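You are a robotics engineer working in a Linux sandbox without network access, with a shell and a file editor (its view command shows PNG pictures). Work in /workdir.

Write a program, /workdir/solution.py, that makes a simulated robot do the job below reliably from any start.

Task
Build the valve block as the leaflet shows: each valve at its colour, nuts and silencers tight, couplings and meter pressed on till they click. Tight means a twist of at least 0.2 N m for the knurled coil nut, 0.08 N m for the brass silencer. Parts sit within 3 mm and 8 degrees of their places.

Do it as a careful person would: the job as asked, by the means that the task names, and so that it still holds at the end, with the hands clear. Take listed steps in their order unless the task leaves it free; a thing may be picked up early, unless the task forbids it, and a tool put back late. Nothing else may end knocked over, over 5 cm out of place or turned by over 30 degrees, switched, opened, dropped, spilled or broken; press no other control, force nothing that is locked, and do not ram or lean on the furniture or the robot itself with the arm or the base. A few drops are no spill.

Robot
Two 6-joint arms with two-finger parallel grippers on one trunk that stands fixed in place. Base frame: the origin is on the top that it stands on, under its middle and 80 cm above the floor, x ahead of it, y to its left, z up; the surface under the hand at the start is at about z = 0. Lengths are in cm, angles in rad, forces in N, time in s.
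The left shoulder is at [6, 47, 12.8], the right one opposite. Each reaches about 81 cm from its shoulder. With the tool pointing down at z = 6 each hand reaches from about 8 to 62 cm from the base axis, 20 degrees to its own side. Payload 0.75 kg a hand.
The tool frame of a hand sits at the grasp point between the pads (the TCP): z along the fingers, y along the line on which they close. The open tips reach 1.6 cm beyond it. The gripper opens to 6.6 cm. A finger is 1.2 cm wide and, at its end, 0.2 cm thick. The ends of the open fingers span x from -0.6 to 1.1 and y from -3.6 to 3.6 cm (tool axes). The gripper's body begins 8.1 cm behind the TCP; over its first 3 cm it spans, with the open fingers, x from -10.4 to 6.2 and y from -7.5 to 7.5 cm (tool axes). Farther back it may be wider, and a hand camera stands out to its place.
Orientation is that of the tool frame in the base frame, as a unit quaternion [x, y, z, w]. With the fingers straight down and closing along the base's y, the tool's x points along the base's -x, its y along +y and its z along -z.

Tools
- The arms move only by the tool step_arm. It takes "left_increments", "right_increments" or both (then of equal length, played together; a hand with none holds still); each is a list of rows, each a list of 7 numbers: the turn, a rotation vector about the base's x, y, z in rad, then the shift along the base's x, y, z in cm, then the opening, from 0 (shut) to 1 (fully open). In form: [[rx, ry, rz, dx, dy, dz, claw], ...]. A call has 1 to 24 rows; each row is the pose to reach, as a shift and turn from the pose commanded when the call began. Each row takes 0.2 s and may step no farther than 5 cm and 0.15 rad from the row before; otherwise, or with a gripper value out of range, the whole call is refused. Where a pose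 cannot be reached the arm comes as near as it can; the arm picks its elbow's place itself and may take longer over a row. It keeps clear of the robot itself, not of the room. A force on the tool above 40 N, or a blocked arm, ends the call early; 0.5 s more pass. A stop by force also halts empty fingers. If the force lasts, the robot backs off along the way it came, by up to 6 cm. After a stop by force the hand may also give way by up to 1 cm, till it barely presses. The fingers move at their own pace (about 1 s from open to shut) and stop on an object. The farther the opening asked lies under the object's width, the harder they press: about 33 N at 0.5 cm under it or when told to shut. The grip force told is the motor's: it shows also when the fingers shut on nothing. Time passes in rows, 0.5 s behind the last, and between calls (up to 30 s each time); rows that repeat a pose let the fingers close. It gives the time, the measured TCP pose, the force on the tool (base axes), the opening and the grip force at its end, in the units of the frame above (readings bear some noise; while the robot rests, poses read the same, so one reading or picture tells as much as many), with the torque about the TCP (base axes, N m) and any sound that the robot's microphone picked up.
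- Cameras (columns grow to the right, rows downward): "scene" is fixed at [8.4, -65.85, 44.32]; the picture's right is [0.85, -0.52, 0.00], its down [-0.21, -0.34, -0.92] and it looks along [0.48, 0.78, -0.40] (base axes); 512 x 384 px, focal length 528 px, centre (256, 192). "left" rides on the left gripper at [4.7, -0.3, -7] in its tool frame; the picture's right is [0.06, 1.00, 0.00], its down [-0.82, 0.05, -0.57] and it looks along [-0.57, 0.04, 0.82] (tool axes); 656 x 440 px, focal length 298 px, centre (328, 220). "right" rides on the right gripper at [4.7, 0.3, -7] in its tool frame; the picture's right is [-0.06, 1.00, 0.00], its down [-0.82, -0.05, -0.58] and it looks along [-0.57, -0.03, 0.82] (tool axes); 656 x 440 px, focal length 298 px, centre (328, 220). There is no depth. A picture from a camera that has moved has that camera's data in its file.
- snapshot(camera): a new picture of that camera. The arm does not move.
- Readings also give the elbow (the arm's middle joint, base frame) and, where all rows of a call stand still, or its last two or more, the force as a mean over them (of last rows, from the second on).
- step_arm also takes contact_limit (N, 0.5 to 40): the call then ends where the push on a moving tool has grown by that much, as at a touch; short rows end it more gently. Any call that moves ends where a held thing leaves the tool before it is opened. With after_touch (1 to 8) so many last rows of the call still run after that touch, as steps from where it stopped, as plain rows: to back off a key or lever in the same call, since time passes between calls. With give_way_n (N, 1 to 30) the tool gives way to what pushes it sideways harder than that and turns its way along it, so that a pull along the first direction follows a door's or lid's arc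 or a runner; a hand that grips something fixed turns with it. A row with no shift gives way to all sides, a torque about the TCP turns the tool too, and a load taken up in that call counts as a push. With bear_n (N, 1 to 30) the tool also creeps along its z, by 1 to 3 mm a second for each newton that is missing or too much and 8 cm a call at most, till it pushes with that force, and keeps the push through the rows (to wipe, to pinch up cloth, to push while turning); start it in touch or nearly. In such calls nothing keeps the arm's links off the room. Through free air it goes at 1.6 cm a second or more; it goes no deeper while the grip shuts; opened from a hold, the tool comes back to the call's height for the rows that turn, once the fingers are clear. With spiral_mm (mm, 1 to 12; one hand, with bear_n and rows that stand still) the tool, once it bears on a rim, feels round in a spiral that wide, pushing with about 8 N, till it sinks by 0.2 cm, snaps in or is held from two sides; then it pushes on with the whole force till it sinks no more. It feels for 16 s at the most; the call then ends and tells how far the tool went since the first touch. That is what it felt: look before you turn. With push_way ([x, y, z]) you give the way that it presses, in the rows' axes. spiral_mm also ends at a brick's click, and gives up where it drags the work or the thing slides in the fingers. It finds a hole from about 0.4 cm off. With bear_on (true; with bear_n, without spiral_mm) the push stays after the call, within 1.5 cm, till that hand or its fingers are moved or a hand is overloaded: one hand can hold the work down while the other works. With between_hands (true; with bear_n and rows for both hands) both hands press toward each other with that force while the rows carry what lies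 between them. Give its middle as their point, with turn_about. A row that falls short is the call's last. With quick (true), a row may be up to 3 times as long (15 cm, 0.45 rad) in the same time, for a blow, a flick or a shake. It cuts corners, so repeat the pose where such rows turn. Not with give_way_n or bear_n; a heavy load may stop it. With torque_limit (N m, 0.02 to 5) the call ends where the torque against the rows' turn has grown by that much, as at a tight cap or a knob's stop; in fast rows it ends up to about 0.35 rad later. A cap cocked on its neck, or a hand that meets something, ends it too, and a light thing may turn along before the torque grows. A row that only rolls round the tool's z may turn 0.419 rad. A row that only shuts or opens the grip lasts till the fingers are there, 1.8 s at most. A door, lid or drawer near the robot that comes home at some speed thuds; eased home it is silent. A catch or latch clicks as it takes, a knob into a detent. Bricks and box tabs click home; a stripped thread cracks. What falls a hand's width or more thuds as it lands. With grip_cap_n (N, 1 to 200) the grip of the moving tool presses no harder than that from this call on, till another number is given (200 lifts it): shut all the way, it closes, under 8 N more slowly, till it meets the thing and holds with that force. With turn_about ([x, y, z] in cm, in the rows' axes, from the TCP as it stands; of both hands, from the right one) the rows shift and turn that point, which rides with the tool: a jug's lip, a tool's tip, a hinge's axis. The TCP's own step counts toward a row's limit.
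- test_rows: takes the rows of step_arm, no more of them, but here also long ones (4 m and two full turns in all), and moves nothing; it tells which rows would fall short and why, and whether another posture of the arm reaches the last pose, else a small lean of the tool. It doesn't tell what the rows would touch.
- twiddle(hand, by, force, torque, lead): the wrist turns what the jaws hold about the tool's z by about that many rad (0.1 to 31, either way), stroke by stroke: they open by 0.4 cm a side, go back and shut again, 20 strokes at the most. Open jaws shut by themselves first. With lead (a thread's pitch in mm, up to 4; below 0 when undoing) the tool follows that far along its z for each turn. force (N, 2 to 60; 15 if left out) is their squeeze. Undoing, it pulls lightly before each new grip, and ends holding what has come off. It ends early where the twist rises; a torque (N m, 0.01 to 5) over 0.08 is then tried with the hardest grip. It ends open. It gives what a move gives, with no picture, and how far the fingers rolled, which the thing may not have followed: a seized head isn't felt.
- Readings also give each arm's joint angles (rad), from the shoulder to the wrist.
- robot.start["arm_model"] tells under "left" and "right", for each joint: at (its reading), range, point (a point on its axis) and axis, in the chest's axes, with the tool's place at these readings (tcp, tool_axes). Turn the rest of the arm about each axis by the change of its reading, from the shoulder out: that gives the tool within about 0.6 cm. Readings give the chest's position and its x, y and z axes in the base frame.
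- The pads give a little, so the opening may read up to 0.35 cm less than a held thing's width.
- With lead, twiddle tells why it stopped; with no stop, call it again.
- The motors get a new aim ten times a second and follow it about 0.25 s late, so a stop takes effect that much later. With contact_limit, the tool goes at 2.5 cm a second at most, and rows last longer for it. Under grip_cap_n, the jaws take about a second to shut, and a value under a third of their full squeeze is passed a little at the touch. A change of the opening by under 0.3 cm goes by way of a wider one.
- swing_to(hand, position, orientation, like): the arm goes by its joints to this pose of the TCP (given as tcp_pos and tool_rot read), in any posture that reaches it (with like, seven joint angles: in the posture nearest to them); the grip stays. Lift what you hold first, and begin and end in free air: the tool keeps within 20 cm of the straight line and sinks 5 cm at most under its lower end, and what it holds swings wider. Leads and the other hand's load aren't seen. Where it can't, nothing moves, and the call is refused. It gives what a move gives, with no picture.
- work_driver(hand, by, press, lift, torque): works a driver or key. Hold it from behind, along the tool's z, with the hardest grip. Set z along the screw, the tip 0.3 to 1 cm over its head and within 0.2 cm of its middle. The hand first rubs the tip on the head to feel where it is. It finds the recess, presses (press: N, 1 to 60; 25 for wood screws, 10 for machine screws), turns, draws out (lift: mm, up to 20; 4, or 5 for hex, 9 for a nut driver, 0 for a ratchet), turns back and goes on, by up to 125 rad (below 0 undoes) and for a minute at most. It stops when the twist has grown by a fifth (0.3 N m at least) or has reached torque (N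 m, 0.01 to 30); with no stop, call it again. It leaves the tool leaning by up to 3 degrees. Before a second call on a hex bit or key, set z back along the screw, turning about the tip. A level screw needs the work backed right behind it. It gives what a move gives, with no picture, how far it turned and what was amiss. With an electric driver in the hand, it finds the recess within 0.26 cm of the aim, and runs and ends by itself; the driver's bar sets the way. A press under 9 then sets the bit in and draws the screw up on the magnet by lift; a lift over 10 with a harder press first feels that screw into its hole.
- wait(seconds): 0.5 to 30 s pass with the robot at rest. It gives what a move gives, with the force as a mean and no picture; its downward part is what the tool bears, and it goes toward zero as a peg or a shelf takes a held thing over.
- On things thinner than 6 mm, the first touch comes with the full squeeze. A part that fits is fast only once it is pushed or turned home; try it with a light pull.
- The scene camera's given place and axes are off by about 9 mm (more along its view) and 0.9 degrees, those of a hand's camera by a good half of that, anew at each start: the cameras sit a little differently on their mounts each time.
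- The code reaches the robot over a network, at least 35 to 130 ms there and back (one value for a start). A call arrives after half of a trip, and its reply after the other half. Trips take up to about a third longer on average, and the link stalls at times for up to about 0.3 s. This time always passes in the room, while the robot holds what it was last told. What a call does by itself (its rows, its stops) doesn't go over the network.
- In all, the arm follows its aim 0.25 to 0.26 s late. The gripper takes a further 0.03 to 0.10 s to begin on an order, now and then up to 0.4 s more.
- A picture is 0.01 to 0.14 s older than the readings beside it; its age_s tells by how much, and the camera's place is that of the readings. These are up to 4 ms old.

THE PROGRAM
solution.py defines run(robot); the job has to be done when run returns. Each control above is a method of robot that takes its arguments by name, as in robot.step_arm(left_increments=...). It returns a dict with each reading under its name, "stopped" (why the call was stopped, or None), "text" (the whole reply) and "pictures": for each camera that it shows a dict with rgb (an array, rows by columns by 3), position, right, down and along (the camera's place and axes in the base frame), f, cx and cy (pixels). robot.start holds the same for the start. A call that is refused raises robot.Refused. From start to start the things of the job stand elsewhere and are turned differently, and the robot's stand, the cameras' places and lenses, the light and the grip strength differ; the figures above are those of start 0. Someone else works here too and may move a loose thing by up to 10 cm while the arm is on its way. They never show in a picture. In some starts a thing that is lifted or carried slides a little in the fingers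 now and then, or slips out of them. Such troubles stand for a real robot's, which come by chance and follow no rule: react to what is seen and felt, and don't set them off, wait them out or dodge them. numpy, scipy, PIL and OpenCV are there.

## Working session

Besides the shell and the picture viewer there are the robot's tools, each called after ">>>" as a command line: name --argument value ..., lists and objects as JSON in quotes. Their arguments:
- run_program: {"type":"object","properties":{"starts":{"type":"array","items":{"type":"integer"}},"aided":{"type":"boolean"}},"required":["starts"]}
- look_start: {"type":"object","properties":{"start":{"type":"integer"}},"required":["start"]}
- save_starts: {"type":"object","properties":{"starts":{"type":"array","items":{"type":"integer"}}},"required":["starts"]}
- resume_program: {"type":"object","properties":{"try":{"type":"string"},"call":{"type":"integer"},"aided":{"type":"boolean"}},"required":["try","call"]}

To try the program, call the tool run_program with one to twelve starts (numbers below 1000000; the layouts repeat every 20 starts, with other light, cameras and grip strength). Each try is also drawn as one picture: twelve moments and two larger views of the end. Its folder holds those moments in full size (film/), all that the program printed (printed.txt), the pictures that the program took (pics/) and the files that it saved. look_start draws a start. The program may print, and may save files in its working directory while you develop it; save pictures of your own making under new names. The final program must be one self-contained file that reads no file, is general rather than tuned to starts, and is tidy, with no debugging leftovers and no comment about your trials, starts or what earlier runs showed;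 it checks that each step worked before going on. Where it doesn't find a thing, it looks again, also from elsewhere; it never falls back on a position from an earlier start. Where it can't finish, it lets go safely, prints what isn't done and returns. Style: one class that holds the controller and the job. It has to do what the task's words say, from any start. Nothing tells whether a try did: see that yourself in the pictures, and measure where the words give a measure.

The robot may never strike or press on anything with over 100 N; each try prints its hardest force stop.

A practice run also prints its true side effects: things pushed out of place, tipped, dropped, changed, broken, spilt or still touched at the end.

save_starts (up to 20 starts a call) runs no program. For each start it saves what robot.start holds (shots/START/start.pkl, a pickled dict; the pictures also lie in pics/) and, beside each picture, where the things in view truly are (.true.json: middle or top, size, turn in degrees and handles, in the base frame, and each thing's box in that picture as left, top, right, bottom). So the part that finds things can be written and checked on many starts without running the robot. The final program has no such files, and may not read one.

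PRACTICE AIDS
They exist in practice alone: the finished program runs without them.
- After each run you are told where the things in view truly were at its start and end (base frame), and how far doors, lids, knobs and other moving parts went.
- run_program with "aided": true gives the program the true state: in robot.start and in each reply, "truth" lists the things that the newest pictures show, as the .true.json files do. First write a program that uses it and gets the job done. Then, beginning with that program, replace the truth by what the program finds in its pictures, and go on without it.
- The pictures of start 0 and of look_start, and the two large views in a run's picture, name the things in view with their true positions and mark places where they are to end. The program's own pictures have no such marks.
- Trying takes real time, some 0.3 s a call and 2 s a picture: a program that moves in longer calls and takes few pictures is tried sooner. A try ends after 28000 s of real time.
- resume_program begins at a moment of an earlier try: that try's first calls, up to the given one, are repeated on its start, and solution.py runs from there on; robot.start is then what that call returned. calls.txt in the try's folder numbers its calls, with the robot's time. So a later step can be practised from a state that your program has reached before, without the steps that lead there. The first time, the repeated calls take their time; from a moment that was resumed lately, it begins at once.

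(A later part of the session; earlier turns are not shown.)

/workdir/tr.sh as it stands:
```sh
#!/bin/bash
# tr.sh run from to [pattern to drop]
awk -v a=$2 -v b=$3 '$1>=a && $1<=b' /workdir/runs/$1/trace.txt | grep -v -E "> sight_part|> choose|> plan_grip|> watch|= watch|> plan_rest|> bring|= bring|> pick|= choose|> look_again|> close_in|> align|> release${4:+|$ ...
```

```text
truly, at the end (base frame, cm): valve gasket middle [32.8, 3.4, 4.8], turned 55.0 degrees; blue valve middle [32.8, 3.3, 6.4], turned 55.0 degrees; solenoid coil middle [32.9, 3.3, 9.0], turned -79.0 degrees; valve gasket middle [39.6, 13.2, 4.8], turned 55.0 degrees; yellow valve middle [36.2, 8.2, 6.4], turned 55.0 degrees; solenoid coil middle [36.3, 8.3, 9.0], turned -68.0 degrees; valve gasket middle [36.2, 8.2, 4.8], turned 55.0 degrees; red valve middle [39.6, 13.1, 6.4], turned 55.0 degrees; solenoid coil middle [39.7, 13.2, 9.0], turned 9.0 degrees; knurled coil nut middle [32.8, 3.3, 11.0], turned 29.0 degrees; outlet coupling middle [38.7, 20.5, 3.6], turned 73.0 degrees; knurled coil nut middle [36.3, 8.2, 11.0], turned -111.0 degrees; outlet coupling middle [36.8, -12.5, 3.6], turned 98.0 degrees; knurled coil nut middle [39.7, 13.2, 11.0], turned 43.0 degrees; outlet coupling middle [21.7, -1.4, 3.6], turned -84.0 degrees; brass silencer middle [25.0, -9.3, 3.8], turned -66.0 degrees
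378 nut: it slipped out of the fingers
389 nut: it slipped out of the fingers
402 nut: it slipped out of the fingers
418 nut: it slipped out of the fingers
429 nut: it slipped out of the fingers
442 nut: it slipped out of the fingers
456 nut: it slipped out of the fingers
470 nut: it slipped out of the fingers
483 nut: it slipped out of the fingers
591 nut: it slipped out of the fingers
770 nut: it isn't between the fingers
780 nut: the manifold isn't in sight
790 nut: the manifold isn't in sight
800 nut: the manifold isn't in sight
810 nut: the manifold isn't in sight
820 nut: the manifold isn't in sight
830 nut: the manifold isn't in sight
840 nut: the manifold isn't in sight
850 nut: the manifold isn't in sight
891 coupling: the fingers don't get round it
904 coupling: the fingers don't get round it
921 coupling: the fingers don't get round it
934 coupling: the fingers don't get round it
949 coupling: the fingers don't get round it
962 coupling: the fingers don't get round it
975 coupling: the fingers don't get round it
979 coupling: no hand can get at it
981 coupling: no hand can get at it
1002 coupling: the manifold isn't in sight
1021 coupling: the manifold isn't in sight
1031 coupling: the manifold isn't in sight
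1041 coupling: the manifold isn't in sight
1051 coupling: the manifold isn't in sight
1061 coupling: the manifold isn't in sight
1071 coupling: the manifold isn't in sight
1081 coupling: the manifold isn't in sight
1091 coupling: the manifold isn't in sight
1093 coupling: no hand can get at it
1095 coupling: no hand can get at it
1097 coupling: no hand can get at it
1099 coupling: no hand can get at it
1101 coupling: no hand can get at it
1103 coupling: no hand can get at it
1105 coupling: no hand can get at it
1107 coupling: no hand can get at it
1109 coupling: no hand can get at it
1130 silencer: the manifold isn't in sight
1148 silencer: the manifold isn't in sight
1158 silencer: the manifold isn't in sight
1168 silencer: the manifold isn't in sight
1178 silencer: the manifold isn't in sight
1188 silencer: the manifold isn't in sight
1198 silencer: the manifold isn't in sight
1208 silencer: the manifold isn't in sight
1218 silencer: the manifold isn't in sight
1221 Not done: silencer, meter
gas35 gas24 gas24 blu32 red39 yel28 coi31 coi48 coi55 nut291FAIL nut204 nut413FAIL cou167FAIL cou212FAIL cou29FAIL sil221FAIL cpu 282 MB 199

start 306: the program ran to its end; ended at 2049 s after 1391 calls; force stops 0; side effects: none; picture: runs/018_start306/film.png
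truly, at the start (base frame, cm): valve gasket middle [47.1, 16.0, 3.3], turned -90.0 degrees; blue valve middle [32.2, 9.7, 3.6], turned -49.0 degrees; solenoid coil middle [49.0, -24.7, 3.6], turned -103.0 degrees; valve gasket middle [47.1, 9.5, 3.3], turned -90.0 degrees; yellow valve middle [43.6, 21.6, 3.2], turned -27.0 degrees; solenoid coil middle [54.7, 8.3, 2.7], turned 80.0 degrees; valve gasket middle [47.1, 3.0, 3.3], turned -90.0 degrees; red valve middle [34.2, 19.3, 3.6], turned 88.0 degrees; solenoid coil middle [25.8, -38.8, 3.6], turned -150.0 degrees; knurled coil nut middle [54.8, -22.8, 2.1], turned 136.0 degrees; outlet coupling middle [42.8, -22.5, 3.6], turned 69.0 degrees; knurled coil nut middle [51.7, -33.0, 2.3], turned -5.0 degrees; outlet coupling middle [37.5, -28.0, 3.6], turned -60.0 degrees; knurled coil nut middle [52.2, -38.7, 2.1], turned -81.0 degrees; outlet coupling middle [40.0, -37.1, 3.6], turned -90.0 degrees; brass silencer middle [32.5, -29.5, 3.8], turned -90.0 degrees
truly, at the end (base frame, cm): valve gasket middle [29.0, -17.4, 4.8], turned -63.0 degrees; blue valve middle [26.3, -12.1, 6.4], turned -63.0 degrees; solenoid coil middle [31.6, -22.8, 9.0], turned -94.0 degrees; valve gasket middle [31.6, -22.8, 4.8], turned -63.0 degrees; yellow valve middle [29.0, -17.4, 6.4], turned -63.0 degrees; solenoid coil middle [28.9, -17.5, 9.0], turned 123.0 degrees; valve gasket middle [26.3, -12.0, 4.8], turned -64.0 degrees; red valve middle [31.7, -22.8, 6.4], turned -63.0 degrees; solenoid coil middle [26.2, -12.0, 9.0], turned -139.0 degrees; knurled coil nut middle [28.9, -17.4, 11.0], turned 99.0 degrees; outlet coupling middle [24.8, -19.5, 6.1], turned 52.0 degrees; knurled coil nut middle [31.6, -22.8, 11.0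], turned 10.0 degrees; outlet coupling middle [27.5, -24.8, 6.1], turned -78.0 degrees; knurled coil nut middle [26.2, -12.1, 11.0], turned -95.0 degrees; outlet coupling middle [22.1, -14.1, 6.2], turned -88.0 degrees; brass silencer middle [33.6, -31.7, 3.8], turned -95.0 degrees
57 gasket: there is no free spot for it
93 gasket: there is no free spot for it
166 gasket: it isn't home
572 nut: it slipped out of the fingers
584 nut: it slipped out of the fingers
594 nut: it slipped out of the fingers
627 nut: the fingers didn't get hold of it
638 nut: it slipped out of the fingers
652 nut: it slipped out of the fingers
664 nut: it slipped out of the fingers
674 nut: it slipped out of the fingers
684 nut: it slipped out of the fingers
891 nut: it slipped out of the fingers
902 nut: it slipped out of the fingers
912 nut: it slipped out of the fingers
922 nut: it slipped out of the fingers
934 nut: it slipped out of the fingers
954 nut: it isn't between the fingers
969 nut: it slipped out of the fingers
980 nut: it slipped out of the fingers
993 nut: it slipped out of the fingers
1051 coupling: it isn't home
1186 silencer: it slipped out of the fingers
1214 silencer: it slipped out of the fingers
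1240 silencer: it slipped out of the fingers
1312 silencer: it slipped out of the fingers
1323 silencer: it slipped out of the fingers
1334 silencer: it slipped out of the fingers
1366 silencer: it slipped out of the fingers
1377 silencer: it slipped out of the fingers
1388 silencer: it slipped out of the fingers
1391 Not done: silencer, meter
gas167 gas70 gas70 blu54 red64 yel58 coi42 coi24 coi66 nut296FAIL nut179 nut308FAIL cou96 cou26 cou32 sil440FAIL cpu 98 MB 199

start 308: the program ran to its end; ended at 2053 s after 1442 calls; force stops 0; side effects: none; picture: runs/018_start308/film.png
truly, at the start (base frame, cm): valve gasket middle [42.1, 31.0, 3.3], turned -90.0 degrees; blue valve middle [25.8, 23.7, 3.6], turned -62.0 degrees; solenoid coil middle [34.2, 29.4, 3.6], turned 144.0 degrees; valve gasket middle [42.1, 24.5, 3.3], turned -90.0 degrees; yellow valve middle [36.3, 36.8, 3.1], turned 85.0 degrees; solenoid coil middle [22.1, -19.6, 3.6], turned -90.0 degrees; valve gasket middle [42.1, 18.0, 3.3], turned -90.0 degrees; red valve middle [27.6, 30.5, 3.6], turned -90.0 degrees; solenoid coil middle [36.0, -6.5, 3.6], turned -6.0 degrees; knurled coil nut middle [49.2, -4.0, 2.1], turned -140.0 degrees; outlet coupling middle [36.6, -2.2, 3.6], turned 35.0 degrees; knurled coil nut middle [47.5, -16.4, 2.1], turned 179.0 degrees; outlet coupling middle [38.0, -17.5, 3.6], turned -168.0 degrees; knurled coil nut middle [46.5, -22.8, 2.3], turned -116.0 degrees; outlet coupling middle [34.1, -23.0, 3.6], turned -41.0 degrees; brass silencer middle [28.6, -11.5, 3.8], turned 151.0 degrees
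truly, at the end (base frame, cm): valve gasket middle [35.6, -4.2, 4.8], turned -118.0 degrees; blue valve middle [35.6, -4.1, 6.4], turned -118.0 degrees; solenoid coil middle [35.5, -4.1, 9.0], turned 146.0 degrees; valve gasket middle [30.1, -14.9, 4.8], turned -118.0 degrees; yellow valve middle [32.9, -9.5, 6.4], turned -117.0 degrees; solenoid coil middle [30.0, -14.8, 9.0], turned -134.0 degrees; valve gasket middle [32.8, -9.5, 4.8], turned -118.0 degrees; red valve middle [30.1, -14.8, 6.4], turned -118.0 degrees; solenoid coil middle [32.9, -9.5, 9.0], turned -40.0 degrees; knurled coil nut middle [35.6, -4.2, 11.0], turned -86.0 degrees; outlet coupling middle [28.7, -7.4, 6.1], turned 69.0 degrees; knurled coil nut middle [32.8, -9.5, 11.0], turned 114.0 degrees; knurled coil nut middle [30.1, -14.8, 11.0], turned 159.0 degrees; outlet coupling middle [31.5, -2.1, 6.1], turned -50.0 degrees; brass silencer middle [28.4, -20.5, 6.0], turned 123.0 degrees; brass silencer middle [23.8, -18.1, 6.0], turned -161.0 degrees
132 blue valve: it isn't between the fingers
431 nut: it slipped out of the fingers
447 nut: it slipped out of the fingers
461 nut: it slipped out of the fingers
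475 nut: it slipped out of the fingers
494 nut: it isn't between the fingers
509 nut: it slipped out of the fingers
522 nut: it slipped out of the fingers
535 nut: it slipped out of the fingers
548 nut: it slipped out of the fingers
662 nut: it slipped out of the fingers
675 nut: it slipped out of the fingers
686 nut: it slipped out of the fingers
700 nut: it slipped out of the fingers
711 nut: it slipped out of the fingers
741 nut: it slipped out of the fingers
874 nut: it slipped out of the fingers
900 nut: it slipped out of the fingers
917 nut: it slipped out of the fingers
928 nut: it slipped out of the fingers
961 nut: it slipped out of the fingers
995 nut: it slipped out of the fingers
1025 nut: it slipped out of the fingers
1055 nut: it slipped out of the fingers
1077 nut: it isn't between the fingers
1251 silencer: it isn't to be seen on its peg
1262 silencer: it isn't between the fingers
1350 silencer: it slipped out of the fingers
1383 silencer: it slipped out of the fingers
1403 silencer: it slipped out of the fingers
CUT OFF
gas38 gas28 gas28 blu65 red31 yel60 coi28 coi32 coi60 nut359FAIL nut304 nut420FAIL cou70 cou28 cou67 sil94 cpu 117 MB 200

start 310: the program ran to its end; ended at 1990 s after 1376 calls; force stops 0; side effects: none; picture: runs/018_start310/film.png
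truly, at the start (base frame, cm): valve gasket middle [47.0, 16.0, 3.3], turned -90.0 degrees; blue valve middle [27.9, 8.6, 3.6], turned 160.0 degrees; solenoid coil middle [52.1, -2.5, 2.7], turned -149.0 degrees; valve gasket middle [47.0, 9.5, 3.3], turned -90.0 degrees; yellow valve middle [37.9, 22.8, 2.7], turned 28.0 degrees; solenoid coil middle [55.1, -28.1, 2.7], turned -93.0 degrees; valve gasket middle [47.0, 3.0, 3.3], turned -90.0 degrees; red valve middle [29.9, 17.2, 3.6], turned -146.0 degrees; solenoid coil middle [25.5, -0.4, 3.6], turned -107.0 degrees; knurled coil nut middle [52.4, -16.2, 2.7], turned -95.0 degrees; outlet coupling middle [41.8, -21.6, 3.6], turned 38.0 degrees; knurled coil nut middle [52.0, -23.7, 2.7], turned 94.0 degrees; outlet coupling middle [42.0, -32.5, 3.6], turned -14.0 degrees; knurled coil nut middle [54.1, -35.4, 2.1], turned 149.0 degrees; outlet coupling middle [40.0, -37.1, 3.6], turned -90.0 degrees; brass silencer middle [36.1, -30.7, 3.8], turned -30.0 degrees
truly, at the end (base frame, cm): valve gasket middle [33.6, -20.4, 4.8], turned -92.0 degrees; blue valve middle [33.9, -14.4, 6.4], turned -94.0 degrees; solenoid coil middle [33.5, -20.4, 9.0], turned -65.0 degrees; valve gasket middle [33.3, -26.4, 4.8], turned -93.0 degrees; yellow valve middle [33.6, -20.5, 6.4], turned -89.0 degrees; solenoid coil middle [33.2, -26.4, 9.0], turned -124.0 degrees; valve gasket middle [33.9, -14.4, 4.8], turned -94.0 degrees; red valve middle [33.2, -26.4, 6.4], turned -93.0 degrees; solenoid coil middle [33.8, -14.5, 9.0], turned -127.0 degrees; knurled coil nut middle [30.3, -22.2, 5.8], turned 19.0 degrees; outlet coupling middle [28.9, -20.2, 6.1], turned 19.0 degrees; knurled coil nut middle [33.2, -26.4, 11.0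], turned 30.0 degrees; outlet coupling middle [28.6, -26.2, 6.1], turned -26.0 degrees; knurled coil nut middle [33.9, -14.4, 11.0], turned 91.0 degrees; outlet coupling middle [29.3, -14.2, 6.1], turned -104.0 degrees; brass silencer middle [28.8, -32.0, 6.0], turned -179.0 degrees
59 gasket: there is no free spot for it
136 gasket: there is no free spot for it
174 gasket: there is no free spot for it
263 gasket: it isn't between the fingers
592 nut: it slipped out of the fingers
606 nut: it slipped out of the fingers
637 nut: it slipped out of the fingers
648 nut: it slipped out of the fingers
658 nut: it slipped out of the fingers
675 nut: it slipped out of the fingers
689 nut: it slipped out of the fingers
700 nut: it slipped out of the fingers
710 nut: it slipped out of the fingers
882 nut: it slipped out of the fingers
893 nut: it slipped out of the fingers
906 nut: it slipped out of the fingers
917 nut: it slipped out of the fingers
928 nut: it slipped out of the fingers
949 nut: it slipped out of the fingers
963 nut: it slipped out of the fingers
975 nut: it slipped out of the fingers
985 nut: it slipped out of the fingers
1066 nut: the fingers didn't get hold of it
1098 nut: no hand can get at it
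1100 nut: no hand can get at it
1102 nut: no hand can get at it
1104 nut: no hand can get at it
1106 nut: no hand can get at it
1108 nut: no hand can get at it
1110 nut: no hand can get at it
1112 nut: no hand can get at it
1199 coupling: it isn't home
1229 coupling: it isn't home
1314 silencer: it isn't between the fingers
1369 silencer: it isn't to be seen on its peg
1376 Not done: meter
gas123 gas161 gas72 blu68 red59 yel63 coi23 coi26 coi60 nut292FAIL nut422FAIL nut178FAIL cou30 cou28 cou115 sil86 sil125 cpu 160 MB 199

start 311: the program ran to its end; ended at 1836 s after 1303 calls; force stops 4, the hardest at 52 N; side effects: none; picture: runs/018_start311/film.png
truly, at the start (base frame, cm): valve gasket middle [37.1, 21.0, 3.3], turned -90.0 degrees; blue valve middle [23.6, 14.0, 3.6], turned -90.0 degrees; solenoid coil middle [16.2, 13.1, 3.6], turned -125.0 degrees; valve gasket middle [37.1, 14.5, 3.3], turned -90.0 degrees; yellow valve middle [25.7, 23.4, 3.6], turned 175.0 degrees; solenoid coil middle [41.9, -5.3, 3.2], turned -67.0 degrees; valve gasket middle [37.1, 8.0, 3.3], turned -90.0 degrees; red valve middle [17.2, 18.3, 3.6], turned 98.0 degrees; solenoid coil middle [43.5, -13.4, 2.7], turned -62.0 degrees; knurled coil nut middle [44.0, -22.8, 2.1], turned -48.0 degrees; outlet coupling middle [26.0, -24.7, 3.6], turned -104.0 degrees; knurled coil nut middle [36.5, -25.5, 3.0], turned -90.0 degrees; outlet coupling middle [30.0, -27.3, 3.6], turned -90.0 degrees; knurled coil nut middle [38.5, -30.3, 3.0], turned 28.0 degrees; outlet coupling middle [27.4, -33.7, 3.6], turned -22.0 degrees; brass silencer middle [22.5, -24.5, 3.8], turned -90.0 degrees
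truly, at the end (base frame, cm): valve gasket middle [25.7, -12.8, 4.8], turned -100.0 degrees; blue valve middle [25.7, -12.8, 6.4], turned -100.0 degrees; solenoid coil middle [25.7, -12.8, 9.0], turned -124.0 degrees; valve gasket middle [24.9, -18.8, 4.8], turned -98.0 degrees; yellow valve middle [24.8, -18.8, 6.4], turned -99.0 degrees; solenoid coil middle [24.8, -18.8, 9.0], turned -85.0 degrees; valve gasket middle [23.9, -24.7, 4.8], turned -98.0 degrees; red valve middle [23.9, -24.7, 6.4], turned -99.0 degrees; solenoid coil middle [23.9, -24.7, 9.0], turned -89.0 degrees; knurled coil nut middle [24.8, -18.8, 11.0], turned -96.0 degrees; outlet coupling middle [24.4, -34.1, 3.6], turned -104.0 degrees; knurled coil nut middle [23.9, -24.7, 11.0], turned -151.0 degrees; outlet coupling middle [29.8, -30.4, 3.6], turned -90.0 degrees; knurled coil nut middle [25.7, -12.9, 11.0], turned -26.0 degrees; outlet coupling middle [27.2, -36.8, 3.6], turned -23.0 degrees; brass silencer middle [21.4, -33.3, 3.8], turned -69.0 degrees
84 gasket: there is no free spot for it
125 gasket: there is no free spot for it
597 nut: it slipped out of the fingers
611 nut: it slipped out of the fingers
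625 nut: it slipped out of the fingers
645 nut: it slipped out of the fingers
658 nut: it slipped out of the fingers
673 nut: it slipped out of the fingers
685 nut: it slipped out of the fingers
699 nut: it slipped out of the fingers
710 nut: it slipped out of the fingers
826 nut: it slipped out of the fingers
840 nut: it slipped out of the fingers
851 nut: it slipped out of the fingers
980 nut: it slipped out of the fingers
991 nut: it slipped out of the fingers
1005 nut: it slipped out of the fingers
1077 coupling: no hand can get at it
1079 coupling: no hand can get at it
1081 coupling: no hand can get at it
1083 coupling: no hand can get at it
1085 coupling: no hand can get at it
1087 coupling: no hand can get at it
1089 coupling: no hand can get at it
1091 coupling: no hand can get at it
1093 coupling: no hand can get at it
1095 coupling: no hand can get at it
1097 coupling: no hand can get at it
1099 coupling: no hand can get at it
1101 coupling: no hand can get at it
1103 coupling: no hand can get at it
1105 coupling: no hand can get at it
1107 coupling: no hand can get at it
1109 coupling: no hand can get at it
1111 coupling: no hand can get at it
1113 coupling: no hand can get at it
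1115 coupling: no hand can get at it
1117 coupling: no hand can get at it
1119 coupling: no hand can get at it
1121 coupling: no hand can get at it
1123 coupling: no hand can get at it
1125 coupling: no hand can get at it
1127 coupling: no hand can get at it
1129 coupling: no hand can get at it
1232 silencer: the fingers don't get round it
1236 silencer: no hand can get at it
1238 silencer: no hand can get at it
1240 silencer: no hand can get at it
1242 silencer: no hand can get at it
1244 silencer: no hand can get at it
1246 silencer: no hand can get at it
1248 silencer: no hand can get at it
1250 silencer: no hand can get at it
1303 The valve block is built.
gas35 gas208 gas59 blu32 red67 yel68 coi30 coi33 coi54 nut300FAIL nut250 nut246 cou79FAIL cou28FAIL cou30FAIL sil132 sil51FAIL met72 cpu 122 MB 201

start 312: the program ran to its end; ended at 2051 s after 1469 calls; force stops 0; side effects: valve silencer0 is still touched; picture: runs/018_start312/film.png
truly, at the start (base frame, cm): valve gasket middle [37.1, 21.0, 3.3], turned -90.0 degrees; blue valve middle [16.3, 15.2, 3.6], turned 60.0 degrees; solenoid coil middle [45.2, 12.7, 2.7], turned -100.0 degrees; valve gasket middle [37.1, 14.5, 3.3], turned -90.0 degrees; yellow valve middle [29.5, 28.7, 2.7], turned 68.0 degrees; solenoid coil middle [47.0, -6.4, 2.7], turned -136.0 degrees; valve gasket middle [37.1, 8.0, 3.3], turned -90.0 degrees; red valve middle [22.6, 20.5, 3.6], turned -90.0 degrees; solenoid coil middle [15.7, -22.8, 3.6], turned 10.0 degrees; knurled coil nut middle [42.0, -20.9, 2.1], turned -132.0 degrees; outlet coupling middle [32.0, -15.6, 3.6], turned -139.0 degrees; knurled coil nut middle [36.5, -25.5, 3.0], turned -90.0 degrees; outlet coupling middle [30.0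, -27.3, 3.6], turned -90.0 degrees; knurled coil nut middle [41.3, -33.0, 2.5], turned -57.0 degrees; outlet coupling middle [31.3, -33.0, 3.6], turned -31.0 degrees; brass silencer middle [26.9, -23.1, 3.8], turned 99.0 degrees
truly, at the end (base frame, cm): valve gasket middle [27.1, -2.2, 4.8], turned -104.0 degrees; blue valve middle [27.1, -2.2, 6.4], turned -103.0 degrees; solenoid coil middle [25.7, -8.1, 9.0], turned -123.0 degrees; valve gasket middle [25.8, -8.1, 4.8], turned -102.0 degrees; yellow valve middle [25.7, -8.1, 6.4], turned -102.0 degrees; solenoid coil middle [24.5, -13.9, 9.0], turned -179.0 degrees; valve gasket middle [24.5, -13.9, 4.8], turned -102.0 degrees; red valve middle [24.5, -13.9, 6.4], turned -102.0 degrees; solenoid coil middle [27.0, -2.3, 9.0], turned -25.0 degrees; knurled coil nut middle [42.0, -20.9, 2.1], turned -132.0 degrees; outlet coupling middle [21.3, -7.1, 6.1], turned -167.0 degrees; knurled coil nut middle [27.0, -2.2, 11.0], turned -175.0 degrees; outlet coupling middle [20.0, -12.9, 6.1], turned -113.0 degrees; knurled coil nut middle [41.5, -33.0, 2.5], turned -56.0 degrees; outlet coupling middle [22.6, -1.2, 6.1], turned -50.0 degrees; brass silencer middle [26.0, -30.1, 3.8], turned 124.0 degrees
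481 nut: it slipped out of the fingers
493 nut: it slipped out of the fingers
507 nut: it slipped out of the fingers
522 nut: it slipped out of the fingers
535 nut: it slipped out of the fingers
583 nut: the hand can't take the pose
585 nut: the hand can't take the pose
587 nut: the hand can't take the pose
589 nut: the hand can't take the pose
591 nut: the hand can't take the pose
593 nut: the hand can't take the pose
595 nut: the hand can't take the pose
597 nut: the hand can't take the pose
599 nut: the hand can't take the pose
601 nut: the hand can't take the pose
603 nut: the hand can't take the pose
605 nut: the hand can't take the pose
607 nut: the hand can't take the pose
609 nut: the hand can't take the pose
611 nut: the hand can't take the pose
613 nut: the hand can't take the pose
615 nut: the hand can't take the pose
617 nut: the hand can't take the pose
759 silencer: it slipped out of the fingers
774 silencer: it slipped out of the fingers
798 silencer: it slipped out of the fingers
828 silencer: it slipped out of the fingers
839 silencer: it slipped out of the fingers
881 silencer: it slipped out of the fingers
893 silencer: it slipped out of the fingers
915 silencer: it slipped out of the fingers
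954 silencer: it slipped out of the fingers
1101 silencer: it doesn't go on
1218 silencer: it doesn't go on
1346 silencer: it doesn't go on
CUT OFF
gas38 gas64 gas57 blu40 red56 yel65 coi35 coi66 coi54 nut251 nut59FAIL nut20FAIL cou36 cou27 cou39 sil400FAIL cpu 131 MB 200

start 313: the program ran to its end; ended at 2051 s after 1395 calls; force stops 0; side effects: none; picture: runs/018_start313/film.png
truly, at the start (base frame, cm): valve gasket middle [42.1, 26.0, 3.3], turned -90.0 degrees; blue valve middle [27.4, 19.0, 3.6], turned 167.0 degrees; solenoid coil middle [49.2, 31.8, 2.7], turned -75.0 degrees; valve gasket middle [42.1, 19.5, 3.3], turned -90.0 degrees; yellow valve middle [32.8, 25.1, 3.6], turned -116.0 degrees; solenoid coil middle [39.1, 31.7, 3.1], turned 151.0 degrees; valve gasket middle [42.1, 13.0, 3.3], turned -90.0 degrees; red valve middle [20.4, 25.3, 3.6], turned 179.0 degrees; solenoid coil middle [49.6, -8.3, 2.7], turned -159.0 degrees; knurled coil nut middle [49.4, -15.1, 2.1], turned -176.0 degrees; outlet coupling middle [41.4, -13.7, 3.6], turned -163.0 degrees; knurled coil nut middle [49.1, -21.6, 2.1], turned -21.0 degrees; outlet coupling middle [34.6, -21.3, 3.6], turned 127.0 degrees; knurled coil nut middle [47.0, -26.4, 2.7], turned 94.0 degrees; outlet coupling middle [32.3, -25.3, 3.6], turned -173.0 degrees; brass silencer middle [25.7, -17.0, 3.8], turned 79.0 degrees
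truly, at the end (base frame, cm): valve gasket middle [29.2, -9.6, 4.8], turned -109.0 degrees; blue valve middle [29.2, -9.6, 6.4], turned -111.0 degrees; solenoid coil middle [27.1, -15.2, 9.0], turned -82.0 degrees; valve gasket middle [27.1, -15.2, 4.8], turned -111.0 degrees; yellow valve middle [27.1, -15.2, 6.4], turned -111.0 degrees; solenoid coil middle [29.2, -9.6, 9.0], turned -140.0 degrees; valve gasket middle [25.1, -20.9, 4.8], turned -110.0 degrees; red valve middle [25.1, -20.8, 6.4], turned -110.0 degrees; solenoid coil middle [25.1, -20.8, 9.0], turned 174.0 degrees; knurled coil nut middle [29.1, -9.6, 11.0], turned 120.0 degrees; outlet coupling middle [41.0, -14.5, 3.6], turned -164.0 degrees; knurled coil nut middle [27.1, -15.2, 11.0], turned -79.0 degrees; outlet coupling middle [20.7, -19.3, 6.6], turned 104.0 degrees; knurled coil nut middle [25.1, -20.9, 11.0], turned 96.0 degrees; outlet coupling middle [24.8, -8.0, 6.1], turned 174.0 degrees; brass silencer middle [21.5, -28.9, 3.8], turned 100.0 degrees
554 nut: it slipped out of the fingers
566 nut: it slipped out of the fingers
579 nut: it slipped out of the fingers
590 nut: it slipped out of the fingers
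607 nut: it slipped out of the fingers
618 nut: it slipped out of the fingers
633 nut: it slipped out of the fingers
647 nut: it slipped out of the fingers
664 nut: it slipped out of the fingers
702 nut: the hand can't take the pose
832 nut: it slipped out of the fingers
854 nut: it slipped out of the fingers
868 nut: it slipped out of the fingers
879 nut: it slipped out of the fingers
890 nut: it slipped out of the fingers
910 nut: it isn't between the fingers
924 nut: it slipped out of the fingers
934 nut: it slipped out of the fingers
1076 nut: it slipped out of the fingers
1089 nut: it slipped out of the fingers
1103 nut: it slipped out of the fingers
1115 nut: it slipped out of the fingers
1140 nut: it slipped out of the fingers
1151 nut: it slipped out of the fingers
1170 nut: it isn't between the fingers
1190 nut: it isn't between the fingers
1202 nut: it slipped out of the fingers
1279 coupling: it isn't to be seen on its peg
1318 coupling: it isn't between the fingers
1331 coupling: it isn't between the fingers
1349 coupling: it isn't between the fingers
1365 coupling: it isn't between the fingers
1384 coupling: it isn't between the fingers
CUT OFF
gas38 gas259 gas38 blu29 red70 yel32 coi54 coi48 coi33 nut319FAIL nut402FAIL nut385FAIL cou60 cpu 141 MB 199

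start 315: the program ran to its end; ended at 2056 s after 1479 calls; force stops 0; side effects: valve silencer0 is still touched; picture: runs/018_start315/film.png
truly, at the start (base frame, cm): valve gasket middle [47.1, 31.0, 3.3], turned -90.0 degrees; blue valve middle [26.3, 24.3, 3.6], turned -173.0 degrees; solenoid coil middle [52.4, 19.9, 2.7], turned 126.0 degrees; valve gasket middle [47.1, 24.5, 3.3], turned -90.0 degrees; yellow valve middle [38.8, 39.0, 2.7], turned -49.0 degrees; solenoid coil middle [27.9, -17.3, 3.6], turned 179.0 degrees; valve gasket middle [47.1, 18.0, 3.3], turned -90.0 degrees; red valve middle [29.9, 33.4, 3.6], turned -21.0 degrees; solenoid coil middle [51.7, 9.6, 3.2], turned 16.0 degrees; knurled coil nut middle [51.3, -11.2, 2.5], turned -22.0 degrees; outlet coupling middle [36.7, -11.6, 3.6], turned -92.0 degrees; knurled coil nut middle [44.7, -13.8, 3.0], turned -74.0 degrees; outlet coupling middle [40.0, -17.3, 3.6], turned -90.0 degrees; knurled coil nut middle [46.5, -21.5, 3.0], turned -90.0 degrees; outlet coupling middle [40.0, -22.1, 3.6], turned -90.0 degrees; brass silencer middle [34.8, -15.9, 3.8], turned -179.0 degrees
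truly, at the end (base frame, cm): valve gasket middle [41.5, 6.0, 4.8], turned -114.0 degrees; blue valve middle [41.5, 6.0, 6.4], turned -114.0 degrees; solenoid coil middle [41.5, 6.1, 9.0], turned 112.0 degrees; valve gasket middle [39.2, 0.5, 4.8], turned -114.0 degrees; yellow valve middle [39.2, 0.5, 6.4], turned -113.0 degrees; solenoid coil middle [36.8, -5.0, 9.0], turned 168.0 degrees; valve gasket middle [36.9, -5.0, 4.8], turned -114.0 degrees; red valve middle [36.9, -5.0, 6.4], turned -114.0 degrees; solenoid coil middle [39.2, 0.5, 9.0], turned 10.0 degrees; knurled coil nut middle [39.2, 0.5, 11.0], turned -39.0 degrees; outlet coupling middle [37.2, 7.8, 6.1], turned -165.0 degrees; knurled coil nut middle [41.5, 6.1, 11.0], turned 166.0 degrees; outlet coupling middle [34.9, 2.3, 6.1], turned -79.0 degrees; knurled coil nut middle [36.8, -5.0, 11.0], turned -154.0 degrees; outlet coupling middle [32.6, -3.2, 6.1], turned -107.0 degrees; brass silencer middle [30.8, -8.8, 6.3], turned 91.0 degrees
429 nut: it slipped out of the fingers
443 nut: it slipped out of the fingers
460 nut: it isn't between the fingers
475 nut: it slipped out of the fingers
491 nut: it slipped out of the fingers
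505 nut: it slipped out of the fingers
521 nut: it slipped out of the fingers
536 nut: it slipped out of the fingers
550 nut: it slipped out of the fingers
686 nut: it slipped out of the fingers
699 nut: it slipped out of the fingers
785 nut: the hand can't take the pose
903 nut: it slipped out of the fingers
915 nut: it slipped out of the fingers
929 nut: it slipped out of the fingers
941 nut: it slipped out of the fingers
947 nut: the hand can't take the pose
949 nut: no hand reaches the seat
951 nut: no hand reaches the seat
953 nut: no hand reaches the seat
1197 silencer: it slipped out of the fingers
1212 silencer: it slipped out of the fingers
1355 silencer: it isn't between the fingers
CUT OFF
gas37 gas55 gas30 blu32 red56 yel33 coi23 coi35 coi59 nut351FAIL nut245 nut317FAIL cou93 cou36 cou49 sil244 cpu 125 MB 200

start 319: the program ran to its end; ended at 2052 s after 1584 calls; force stops 0; side effects: none; picture: runs/018_start319/film.png
truly, at the start (base frame, cm): valve gasket middle [37.1, 21.0, 3.3], turned -90.0 degrees; blue valve middle [21.4, 14.8, 3.6], turned -122.0 degrees; solenoid coil middle [41.9, -2.5, 3.1], turned 167.0 degrees; valve gasket middle [37.1, 14.5, 3.3], turned -90.0 degrees; yellow valve middle [30.3, 28.3, 2.7], turned 145.0 degrees; solenoid coil middle [31.9, -14.1, 3.6], turned -8.0 degrees; valve gasket middle [37.1, 8.0, 3.3], turned -90.0 degrees; red valve middle [16.5, 22.6, 3.6], turned -37.0 degrees; solenoid coil middle [42.5, 5.4, 2.7], turned 172.0 degrees; knurled coil nut middle [43.8, -17.4, 2.1], turned 60.0 degrees; outlet coupling middle [33.3, -19.6, 3.6], turned 156.0 degrees; knurled coil nut middle [42.8, -26.4, 2.1], turned -22.0 degrees; outlet coupling middle [30.0, -27.3, 3.6],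 turned -90.0 degrees; knurled coil nut middle [36.2, -33.4, 3.0], turned -18.0 degrees; outlet coupling middle [27.7, -33.4, 3.6], turned -33.0 degrees; brass silencer middle [19.8, -26.8, 3.8], turned 18.0 degrees
truly, at the end (base frame, cm): valve gasket middle [24.3, -21.7, 4.8], turned -120.0 degrees; blue valve middle [24.3, -21.6, 6.4], turned -121.0 degrees; solenoid coil middle [18.1, -31.9, 9.0], turned 131.0 degrees; valve gasket middle [21.2, -26.8, 4.8], turned -120.0 degrees; yellow valve middle [21.2, -26.8, 6.4], turned -122.0 degrees; solenoid coil middle [24.3, -21.6, 9.0], turned -49.0 degrees; valve gasket middle [18.2, -32.0, 4.8], turned -121.0 degrees; red valve middle [18.1, -31.9, 6.4], turned -121.0 degrees; solenoid coil middle [21.2, -26.8, 9.0], turned 133.0 degrees; knurled coil nut middle [21.2, -26.8, 11.0], turned -8.0 degrees; outlet coupling middle [17.2, -24.4, 6.1], turned 155.0 degrees; knurled coil nut middle [18.1, -31.9, 11.0], turned -95.0 degrees; outlet coupling middle [14.1, -29.5, 6.1], turned -146.0 degrees; knurled coil nut middle [24.3, -21.6, 11.0], turned -113.0 degrees; outlet coupling middle [20.3, -19.3, 6.1], turned -51.0 degrees; pressure meter middle [30.1, 11.9, 3.9], turned -91.0 degrees
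313 coil: it slipped out of the fingers
486 nut: it slipped out of the fingers
498 nut: it slipped out of the fingers
512 nut: it slipped out of the fingers
526 nut: it slipped out of the fingers
539 nut: it slipped out of the fingers
552 nut: it slipped out of the fingers
564 nut: it slipped out of the fingers
577 nut: it slipped out of the fingers
587 nut: it slipped out of the fingers
689 nut: it slipped out of the fingers
700 nut: it slipped out of the fingers
711 nut: it slipped out of the fingers
724 nut: it slipped out of the fingers
739 nut: it slipped out of the fingers
750 nut: it slipped out of the fingers
763 nut: it slipped out of the fingers
774 nut: it slipped out of the fingers
788 nut: it slipped out of the fingers
926 nut: it slipped out of the fingers
936 nut: it slipped out of the fingers
947 nut: it slipped out of the fingers
958 nut: it slipped out of the fingers
1143 silencer: it isn't in sight
1199 silencer: it isn't in sight
1255 silencer: it isn't in sight
1311 silencer: it isn't in sight
1367 silencer: it isn't in sight
1423 silencer: it isn't in sight
1479 silencer: it isn't in sight
1535 silencer: it isn't in sight
CUT OFF
gas35 gas57 gas56 blu30 red66 yel67 coi27 coi72 coi60 nut267FAIL nut305FAIL nut288 cou64 cou27 cou30 cpu 172 MB 222
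```

```bash
cd /workdir; ./tr.sh 018_start303 385 455
```

```text
 385 543.9 step l 1 <0.08 5.94 7.68 y118 t0.0> F [8.0, -8.0, 1.2] Mz 0.01 w 4.03 q6 2.87/2.85 
 386 543.9 note close 0.66 <-0.07 6.08 5.81 y-3 t6.1>
 387 544.9 step l 1 <-0.00 5.98 7.71 y118 t0.1> F [7.5, -7.9, 1.1] Mz 0.01 w 4.03 q6 2.87/2.85 
 388 544.9 note close 0.65 <-0.03 6.09 5.81 y4 t6.1>
 389 546.4 step l 1 <0.05 6.08 7.76 y118 t0.2> F [9.3, -8.7, -0.6] Mz 0.02 w 2.48 q6 2.86/2.85 
 389 546.4 = close_in {kind=nut pose=<-0.01 0.00 1.95 y118 t0.0> width=2.48} 
 390 553.9 step l 24 {'torque_limit': 0.15000000000000002} <-0.15 6.05 7.71 y-141 t1.5> F [-1.4, 1.3, 0.2] Mz 0.05 w 2.44 q6 -1.66/-1.67 
 391 555.7 step l 6 {'torque_limit': 0.15000000000000002} <-0.18 6.19 7.71 y152 t1.0> F [-0.6, -0.3, 3.0] Mz 0.05 w 2.44 q6 -2.83/-2.85 
 391 555.7 > wind_back left nut@(0, 6.0, 5.8) 5.80
 392 556.8 step l 1 <0.22 5.88 7.68 y151 t0.5> F [0.1, -1.2, -0.6] Mz 0.02 w 4.03 q6 -2.84/-2.85 
 393 560.7 step l 15 <0.34 6.01 7.46 y118 t0.4> F [-0.5, 1.4, -1.4] Mz 0.02 w 4.03 q6 2.86/2.85 
 393 560.7 > regrip left nut@(0, 6.0, 5.8) <0.00 6.00 5.80 y0 t0.0>
 394 561.5 step l 1 <0.18 5.92 7.90 y118 t0.6> F [8.3, -8.0, -1.1] Mz -0.06 w 4.03 q6 2.87/2.85 
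 395 562.4 step l 1 <-0.15 6.08 7.87 y118 t0.1> F [1.9, -1.1, -3.1] Mz 0.0 w 4.03 q6 2.86/2.84 
 396 562.4 note close 0.73 <0.01 6.01 5.80 y3 t4.2>
 397 563.8 step l 1 <0.01 6.14 7.89 y118 t0.1> F [8.1, -7.9, 0.0] Mz -0.01 w 2.44 q6 2.86/2.84 
 397 563.8 = close_in {kind=nut pose=<0.20 0.00 2.07 y118 t0.0> width=2.44} 
 398 570.9 step l 24 {'torque_limit': 0.15000000000000002} <-0.29 6.11 7.86 y-141 t1.9> F [-4.1, 2.6, -0.5] Mz 0.06 w 2.44 q6 -1.66/-1.67 
 399 572.8 step l 6 {'torque_limit': 0.15000000000000002} <-0.31 6.31 7.83 y152 t1.4> F [0.4, -0.7, 3.5] Mz 0.03 w 2.44 q6 -2.83/-2.85 
 399 572.8 > wind_back left nut@(0, 6.0, 5.8) 5.80
 400 574.1 step l 1 <0.05 5.95 7.84 y151 t0.8> F [1.4, -2.2, 0.9] Mz -0.04 w 4.03 q6 -2.83/-2.85 
 401 577.8 step l 15 <0.27 5.91 7.63 y118 t0.3> F [-1.1, -0.2, -3.1] Mz 0.04 w 4.03 q6 2.86/2.85 
 401 577.8 > regrip left nut@(0, 6.0, 5.8) <0.00 6.00 5.80 y0 t0.0>
 402 578.6 step l 1 <0.10 5.92 7.88 y118 t0.2> F [7.1, -7.1, -0.9] Mz 0.01 w 4.03 q6 2.86/2.85 
 403 579.5 step l 1 <-0.05 6.02 7.82 y118 t0.1> F [8.2, -9.0, -0.2] Mz -0.01 w 4.03 q6 2.86/2.84 
 404 579.5 note close 0.81 <-0.08 5.98 5.80 y1 t3.2>
 405 580.7 step l 1 <-0.07 6.07 7.83 y118 t0.0> F [4.7, -4.2, -1.0] Mz 0.01 w 2.44 q6 2.87/2.84 
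 405 580.7 = close_in {kind=nut pose=<0.07 0.00 2.05 y118 t0.0> width=2.44} 
 406 587.8 step l 24 {'torque_limit': 0.15000000000000002} <-0.16 6.12 7.77 y-141 t1.8> F [-3.8, 3.2, -2.3] Mz 0.1 w 2.44 q6 -1.66/-1.67 
 407 589.7 step l 6 {'torque_limit': 0.15000000000000002} <-0.18 6.16 7.77 y153 t1.3> F [1.9, -2.3, 1.6] Mz 0.24 w 2.44 q6 -2.81/-2.85 
 407 589.7 > wind_back left nut@(0, 6.0, 5.8) 5.80
 408 590.7 step l 1 <0.05 6.00 7.76 y152 t0.9> F [0.9, -0.5, -0.6] Mz 0.03 w 4.03 q6 -2.83/-2.85 
 409 594.4 step l 15 <0.08 6.11 7.38 y118 t0.5> F [1.2, -0.9, -2.2] Mz 0.05 w 4.03 q6 2.86/2.85 
 409 594.4 > regrip left nut@(0, 6.0, 5.8) <0.00 6.00 5.80 y0 t0.0>
 410 595.3 step l 1 <0.03 6.09 7.70 y118 t0.4> F [0.7, -0.9, -6.1] Mz 0.0 w 4.03 q6 2.87/2.85 
 411 595.3 note close 0.82 <-0.04 5.94 5.80 y-2 t2.2>
 412 596.7 step l 1 <-0.02 6.02 7.84 y118 t0.3> F [3.4, -2.9, -0.7] Mz 0.04 w 2.48 q6 2.87/2.85 
 412 596.7 = close_in {kind=nut pose=<0.12 0.00 1.94 y118 t0.0> width=2.48} 
 413 600.9 step l 24 {'torque_limit': 0.15000000000000002} <-0.53 5.94 7.89 y-7 t1.9> F [1.0, -2.1, 0.7] Mz -0.03 w 0.0 q6 0.68/0.68 row 13 : the held thing left the tool
 413 600.9 ! screw_home Setback('it slipped out of the fingers')
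 413 600.9 PRINT nut: it slipped out of the fingers
 413 600.9 > let_go nut@(0, 6.0, 5.8) True
 414 602.4 step l 3 <-0.54 5.93 7.89 y-7 t1.9> F [0.2, 0.5, 0.2] Mz -0.01 w 1.49 q6 0.68/0.68 
 415 604.6 step l 8 <-0.51 5.92 13.05 y-6 t1.9> F [-0.1, -0.9, -5.3] Mz 0.01 w 1.49 q6 0.70/0.69 
 415 604.6 > return_to nut@(0, 6.0, 5.8)
 416 605.7 step l 2 <0.09 5.92 10.57 y0 t0.1> F [1.1, 0.1, 4.3] Mz 0.02 w 3.99 q6 0.82/0.81 
 418 608.2 step l 1 <-0.12 6.23 10.00 y0 t0.4> F [-6.4, 5.8, -1.9] Mz -0.02 w 3.99 q6 0.80/0.80 
 418 608.2 > inspect left nut@(0, 6.0, 5.8)
 419 608.2 note inspect 0.75 <-0.00 6.00 5.79 y0 t0.0>
 419 608.2 = inspect <-0.00 6.00 5.79 y0 t0.0> 
 419 608.2 = return_to (left, <-0.00 6.00 5.79 y0 t0.0>) [1.7s]
 419 608.2 > regrip left nut@(0, 6.0, 5.8) <-0.00 6.00 5.79 y0 t0.0>
 420 610.0 step l 4 <0.26 5.84 8.03 y-0 t0.3> F [0.3, -1.8, 3.2] Mz 0.01 w 3.99 q6 0.80/0.80 
 421 611.0 step l 1 <0.15 5.93 7.79 y-0 t0.1> F [7.8, -7.3, 1.1] Mz 0.04 w 3.99 q6 0.80/0.80 
 422 611.0 note close 0.72 <-0.01 6.05 5.79 y0 t2.6>
 423 612.5 step l 1 <0.17 6.04 7.70 y-0 t0.1> F [6.5, -5.6, 0.1] Mz -0.06 w 2.48 q6 0.80/0.80 
 423 612.5 = close_in {kind=nut pose=<0.13 0.00 1.96 y0 t0.0> width=2.48} 
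 423 612.5 > screw_home left nut@(0, 6.0, 5.8)
 424 617.3 step l 20 {'torque_limit': 0.15000000000000002} <0.87 7.41 7.65 y-111 t2.3> F [2.2, -1.3, 0.8] Mz -0.03 w 0.0 q6 -1.17/-1.17 row 13 : the held thing left the tool
 424 617.3 ! screw_home Setback('it slipped out of the fingers')
 424 617.3 PRINT nut: it slipped out of the fingers
 424 617.3 > let_go nut@(0, 6.0, 5.8) True
 425 618.8 step l 3 <0.86 7.41 7.65 y-111 t2.4> F [0.4, -0.1, -0.5] Mz -0.02 w 1.49 q6 -1.17/-1.17 
 426 621.0 step l 8 <0.87 7.40 12.78 y-111 t3.0> F [0.2, -0.8, -4.9] Mz -0.05 w 1.49 q6 -1.17/-1.17 
 426 621.0 > return_to nut@(0, 6.0, 5.8)
 427 625.5 step l 18 <0.19 6.03 10.54 y0 t1.6> F [1.3, -1.1, 4.6] Mz -0.02 w 3.99 q6 0.82/0.81 
 429 627.9 step l 1 <-0.03 5.97 10.32 y0 t0.6> F [0.6, -0.7, 3.2] Mz -0.01 w 3.99 q6 0.81/0.78 
 429 627.9 > inspect left nut@(0, 6.0, 5.8)
 430 627.9 note inspect 0.74 <-0.00 6.00 5.81 y-0 t0.0>
 430 627.9 = inspect <-0.00 6.00 5.81 y-0 t0.0> 
 430 627.9 = return_to (left, <-0.00 6.00 5.81 y-0 t0.0>) [1.7s]
 430 627.9 > regrip left nut@(0, 6.0, 5.8) <-0.00 6.00 5.81 y-0 t0.0>
 431 629.1 step l 1 <-0.10 5.96 9.12 y-0 t0.7> F [0.3, 0.0, 4.9] Mz 0.0 w 3.99 q6 0.79/0.78 
 432 630.4 step l 3 <-0.03 6.04 7.18 y0 t0.8> F [2.0, -2.3, 3.6] Mz 0.05 w 3.99 q6 0.80/0.78 
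 433 631.3 step l 1 <-0.02 6.07 7.14 y-1 t0.9> F [3.6, -3.9, -2.2] Mz -0.02 w 3.99 q6 0.79/0.77 
 434 632.1 step l 1 <-0.01 6.12 7.49 y-0 t0.5> F [4.4, -4.8, -3.6] Mz -0.01 w 3.99 q6 0.79/0.78 
 435 633.0 step l 1 <-0.05 6.10 7.59 y0 t0.3> F [1.3, -2.7, -3.8] Mz -0.02 w 3.99 q6 0.80/0.79 
 436 633.9 step l 1 <0.08 6.02 7.73 y0 t0.1> F [-1.1, 0.2, -5.9] Mz 0.04 w 3.99 q6 0.80/0.78 
 437 633.9 note close 0.72 <-0.00 6.04 5.81 y-10 t2.5>
 438 635.3 step l 1 <0.12 6.06 7.77 y0 t0.2> F [4.3, -2.6, -1.2] Mz 0.02 w 2.48 q6 0.80/0.78 
 438 635.3 = close_in {kind=nut pose=<0.05 -0.00 1.93 y-0 t0.0> width=2.48} 
 438 635.3 > screw_home left nut@(0, 6.0, 5.8)
 439 639.7 step l 20 {'torque_limit': 0.15000000000000002} <1.49 6.87 7.98 y-152 t1.7> F [1.4, -1.1, 1.3] Mz 0.04 w 0.0 q6 -1.90/-1.90 row 17 : the held thing left the tool
 439 639.7 ! screw_home Setback('it slipped out of the fingers')
 439 639.7 PRINT nut: it slipped out of the fingers
 439 639.7 > let_go nut@(0, 6.0, 5.8) True
 440 641.1 step l 3 <1.56 6.81 7.95 y-151 t1.8> F [2.5, -2.3, 1.1] Mz -0.02 w 1.49 q6 -1.90/-1.90 
 441 643.4 step l 8 <1.66 6.80 13.00 y-151 t1.4> F [1.5, -1.3, -5.5] Mz 0.01 w 1.49 q6 -1.89/-1.89 
 441 643.4 > return_to nut@(0, 6.0, 5.8)
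 442 648.9 step l 24 <0.31 6.10 10.55 y-2 t2.0> F [0.4, -0.4, 3.5] Mz -0.02 w 3.99 q6 0.76/0.75 
 443 649.8 step l 1 <0.22 6.09 10.47 y0 t2.1> F [1.9, -2.7, 3.5] Mz -0.02 w 3.99 q6 0.80/0.80 
 445 651.2 step l 2 <0.06 5.97 9.39 y0 t1.6> F [8.6, -8.1, 1.0] Mz -0.05 w 3.99 q6 0.82/0.81 
 445 651.2 > inspect left nut@(0, 6.0, 5.8)
 446 651.2 note inspect 0.79 <-0.00 6.00 5.81 y-0 t0.0>
 446 651.2 = inspect <-0.00 6.00 5.81 y-0 t0.0> 
 446 651.2 = return_to (left, <-0.00 6.00 5.81 y-0 t0.0>) 
 446 651.2 > regrip left nut@(0, 6.0, 5.8) <-0.00 6.00 5.81 y-0 t0.0>
 447 652.4 step l 1 <0.01 6.02 9.52 y0 t0.6> F [7.9, -9.2, 1.5] Mz -0.05 w 3.99 q6 0.82/0.81 
 448 653.7 step l 3 <-0.02 6.08 7.93 y0 t0.4> F [0.8, 0.3, 4.7] Mz -0.01 w 3.99 q6 0.82/0.82 
 449 653.7 note close 0.66 <0.00 6.01 5.81 y1 t2.2>
 450 655.1 step l 1 <0.04 6.04 7.85 y1 t0.6> F [2.0, -1.7, 7.6] Mz 0.07 w 2.48 q6 0.82/0.82 
 450 655.1 = close_in {kind=nut pose=<-0.05 0.00 2.14 y0 t0.0> width=2.48} 
 450 655.1 > screw_home left nut@(0, 6.0, 5.8)
 451 658.3 step l 20 {'torque_limit': 0.15000000000000002} <1.15 7.45 7.85 y-94 t1.8> F [-0.2, 0.5, 0.7] Mz -0.04 w 0.0 q6 -0.85/-0.85 row 11 : the held thing left the tool
 451 658.3 ! screw_home Setback('it slipped out of the fingers')
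 451 658.3 PRINT nut: it slipped out of the fingers
 451 658.3 > let_go nut@(0, 6.0, 5.8) True
 452 659.8 step l 3 <1.15 7.45 7.85 y-94 t1.8> F [0.0, -0.6, 1.1] Mz -0.07 w 1.49 q6 -0.84/-0.85 
 453 662.2 step l 8 <1.20 7.47 13.01 y-93 t1.6> F [1.1, -0.8, -6.7] Mz 0.0 w 1.49 q6 -0.84/-0.85 
 453 662.2 > return_to nut@(0, 6.0, 5.8)
 454 666.1 step l 16 <0.11 5.93 10.53 y-0 t1.2> F [1.0, -0.1, 3.6] Mz -0.09 w 3.99 q6 0.82/0.81 
```

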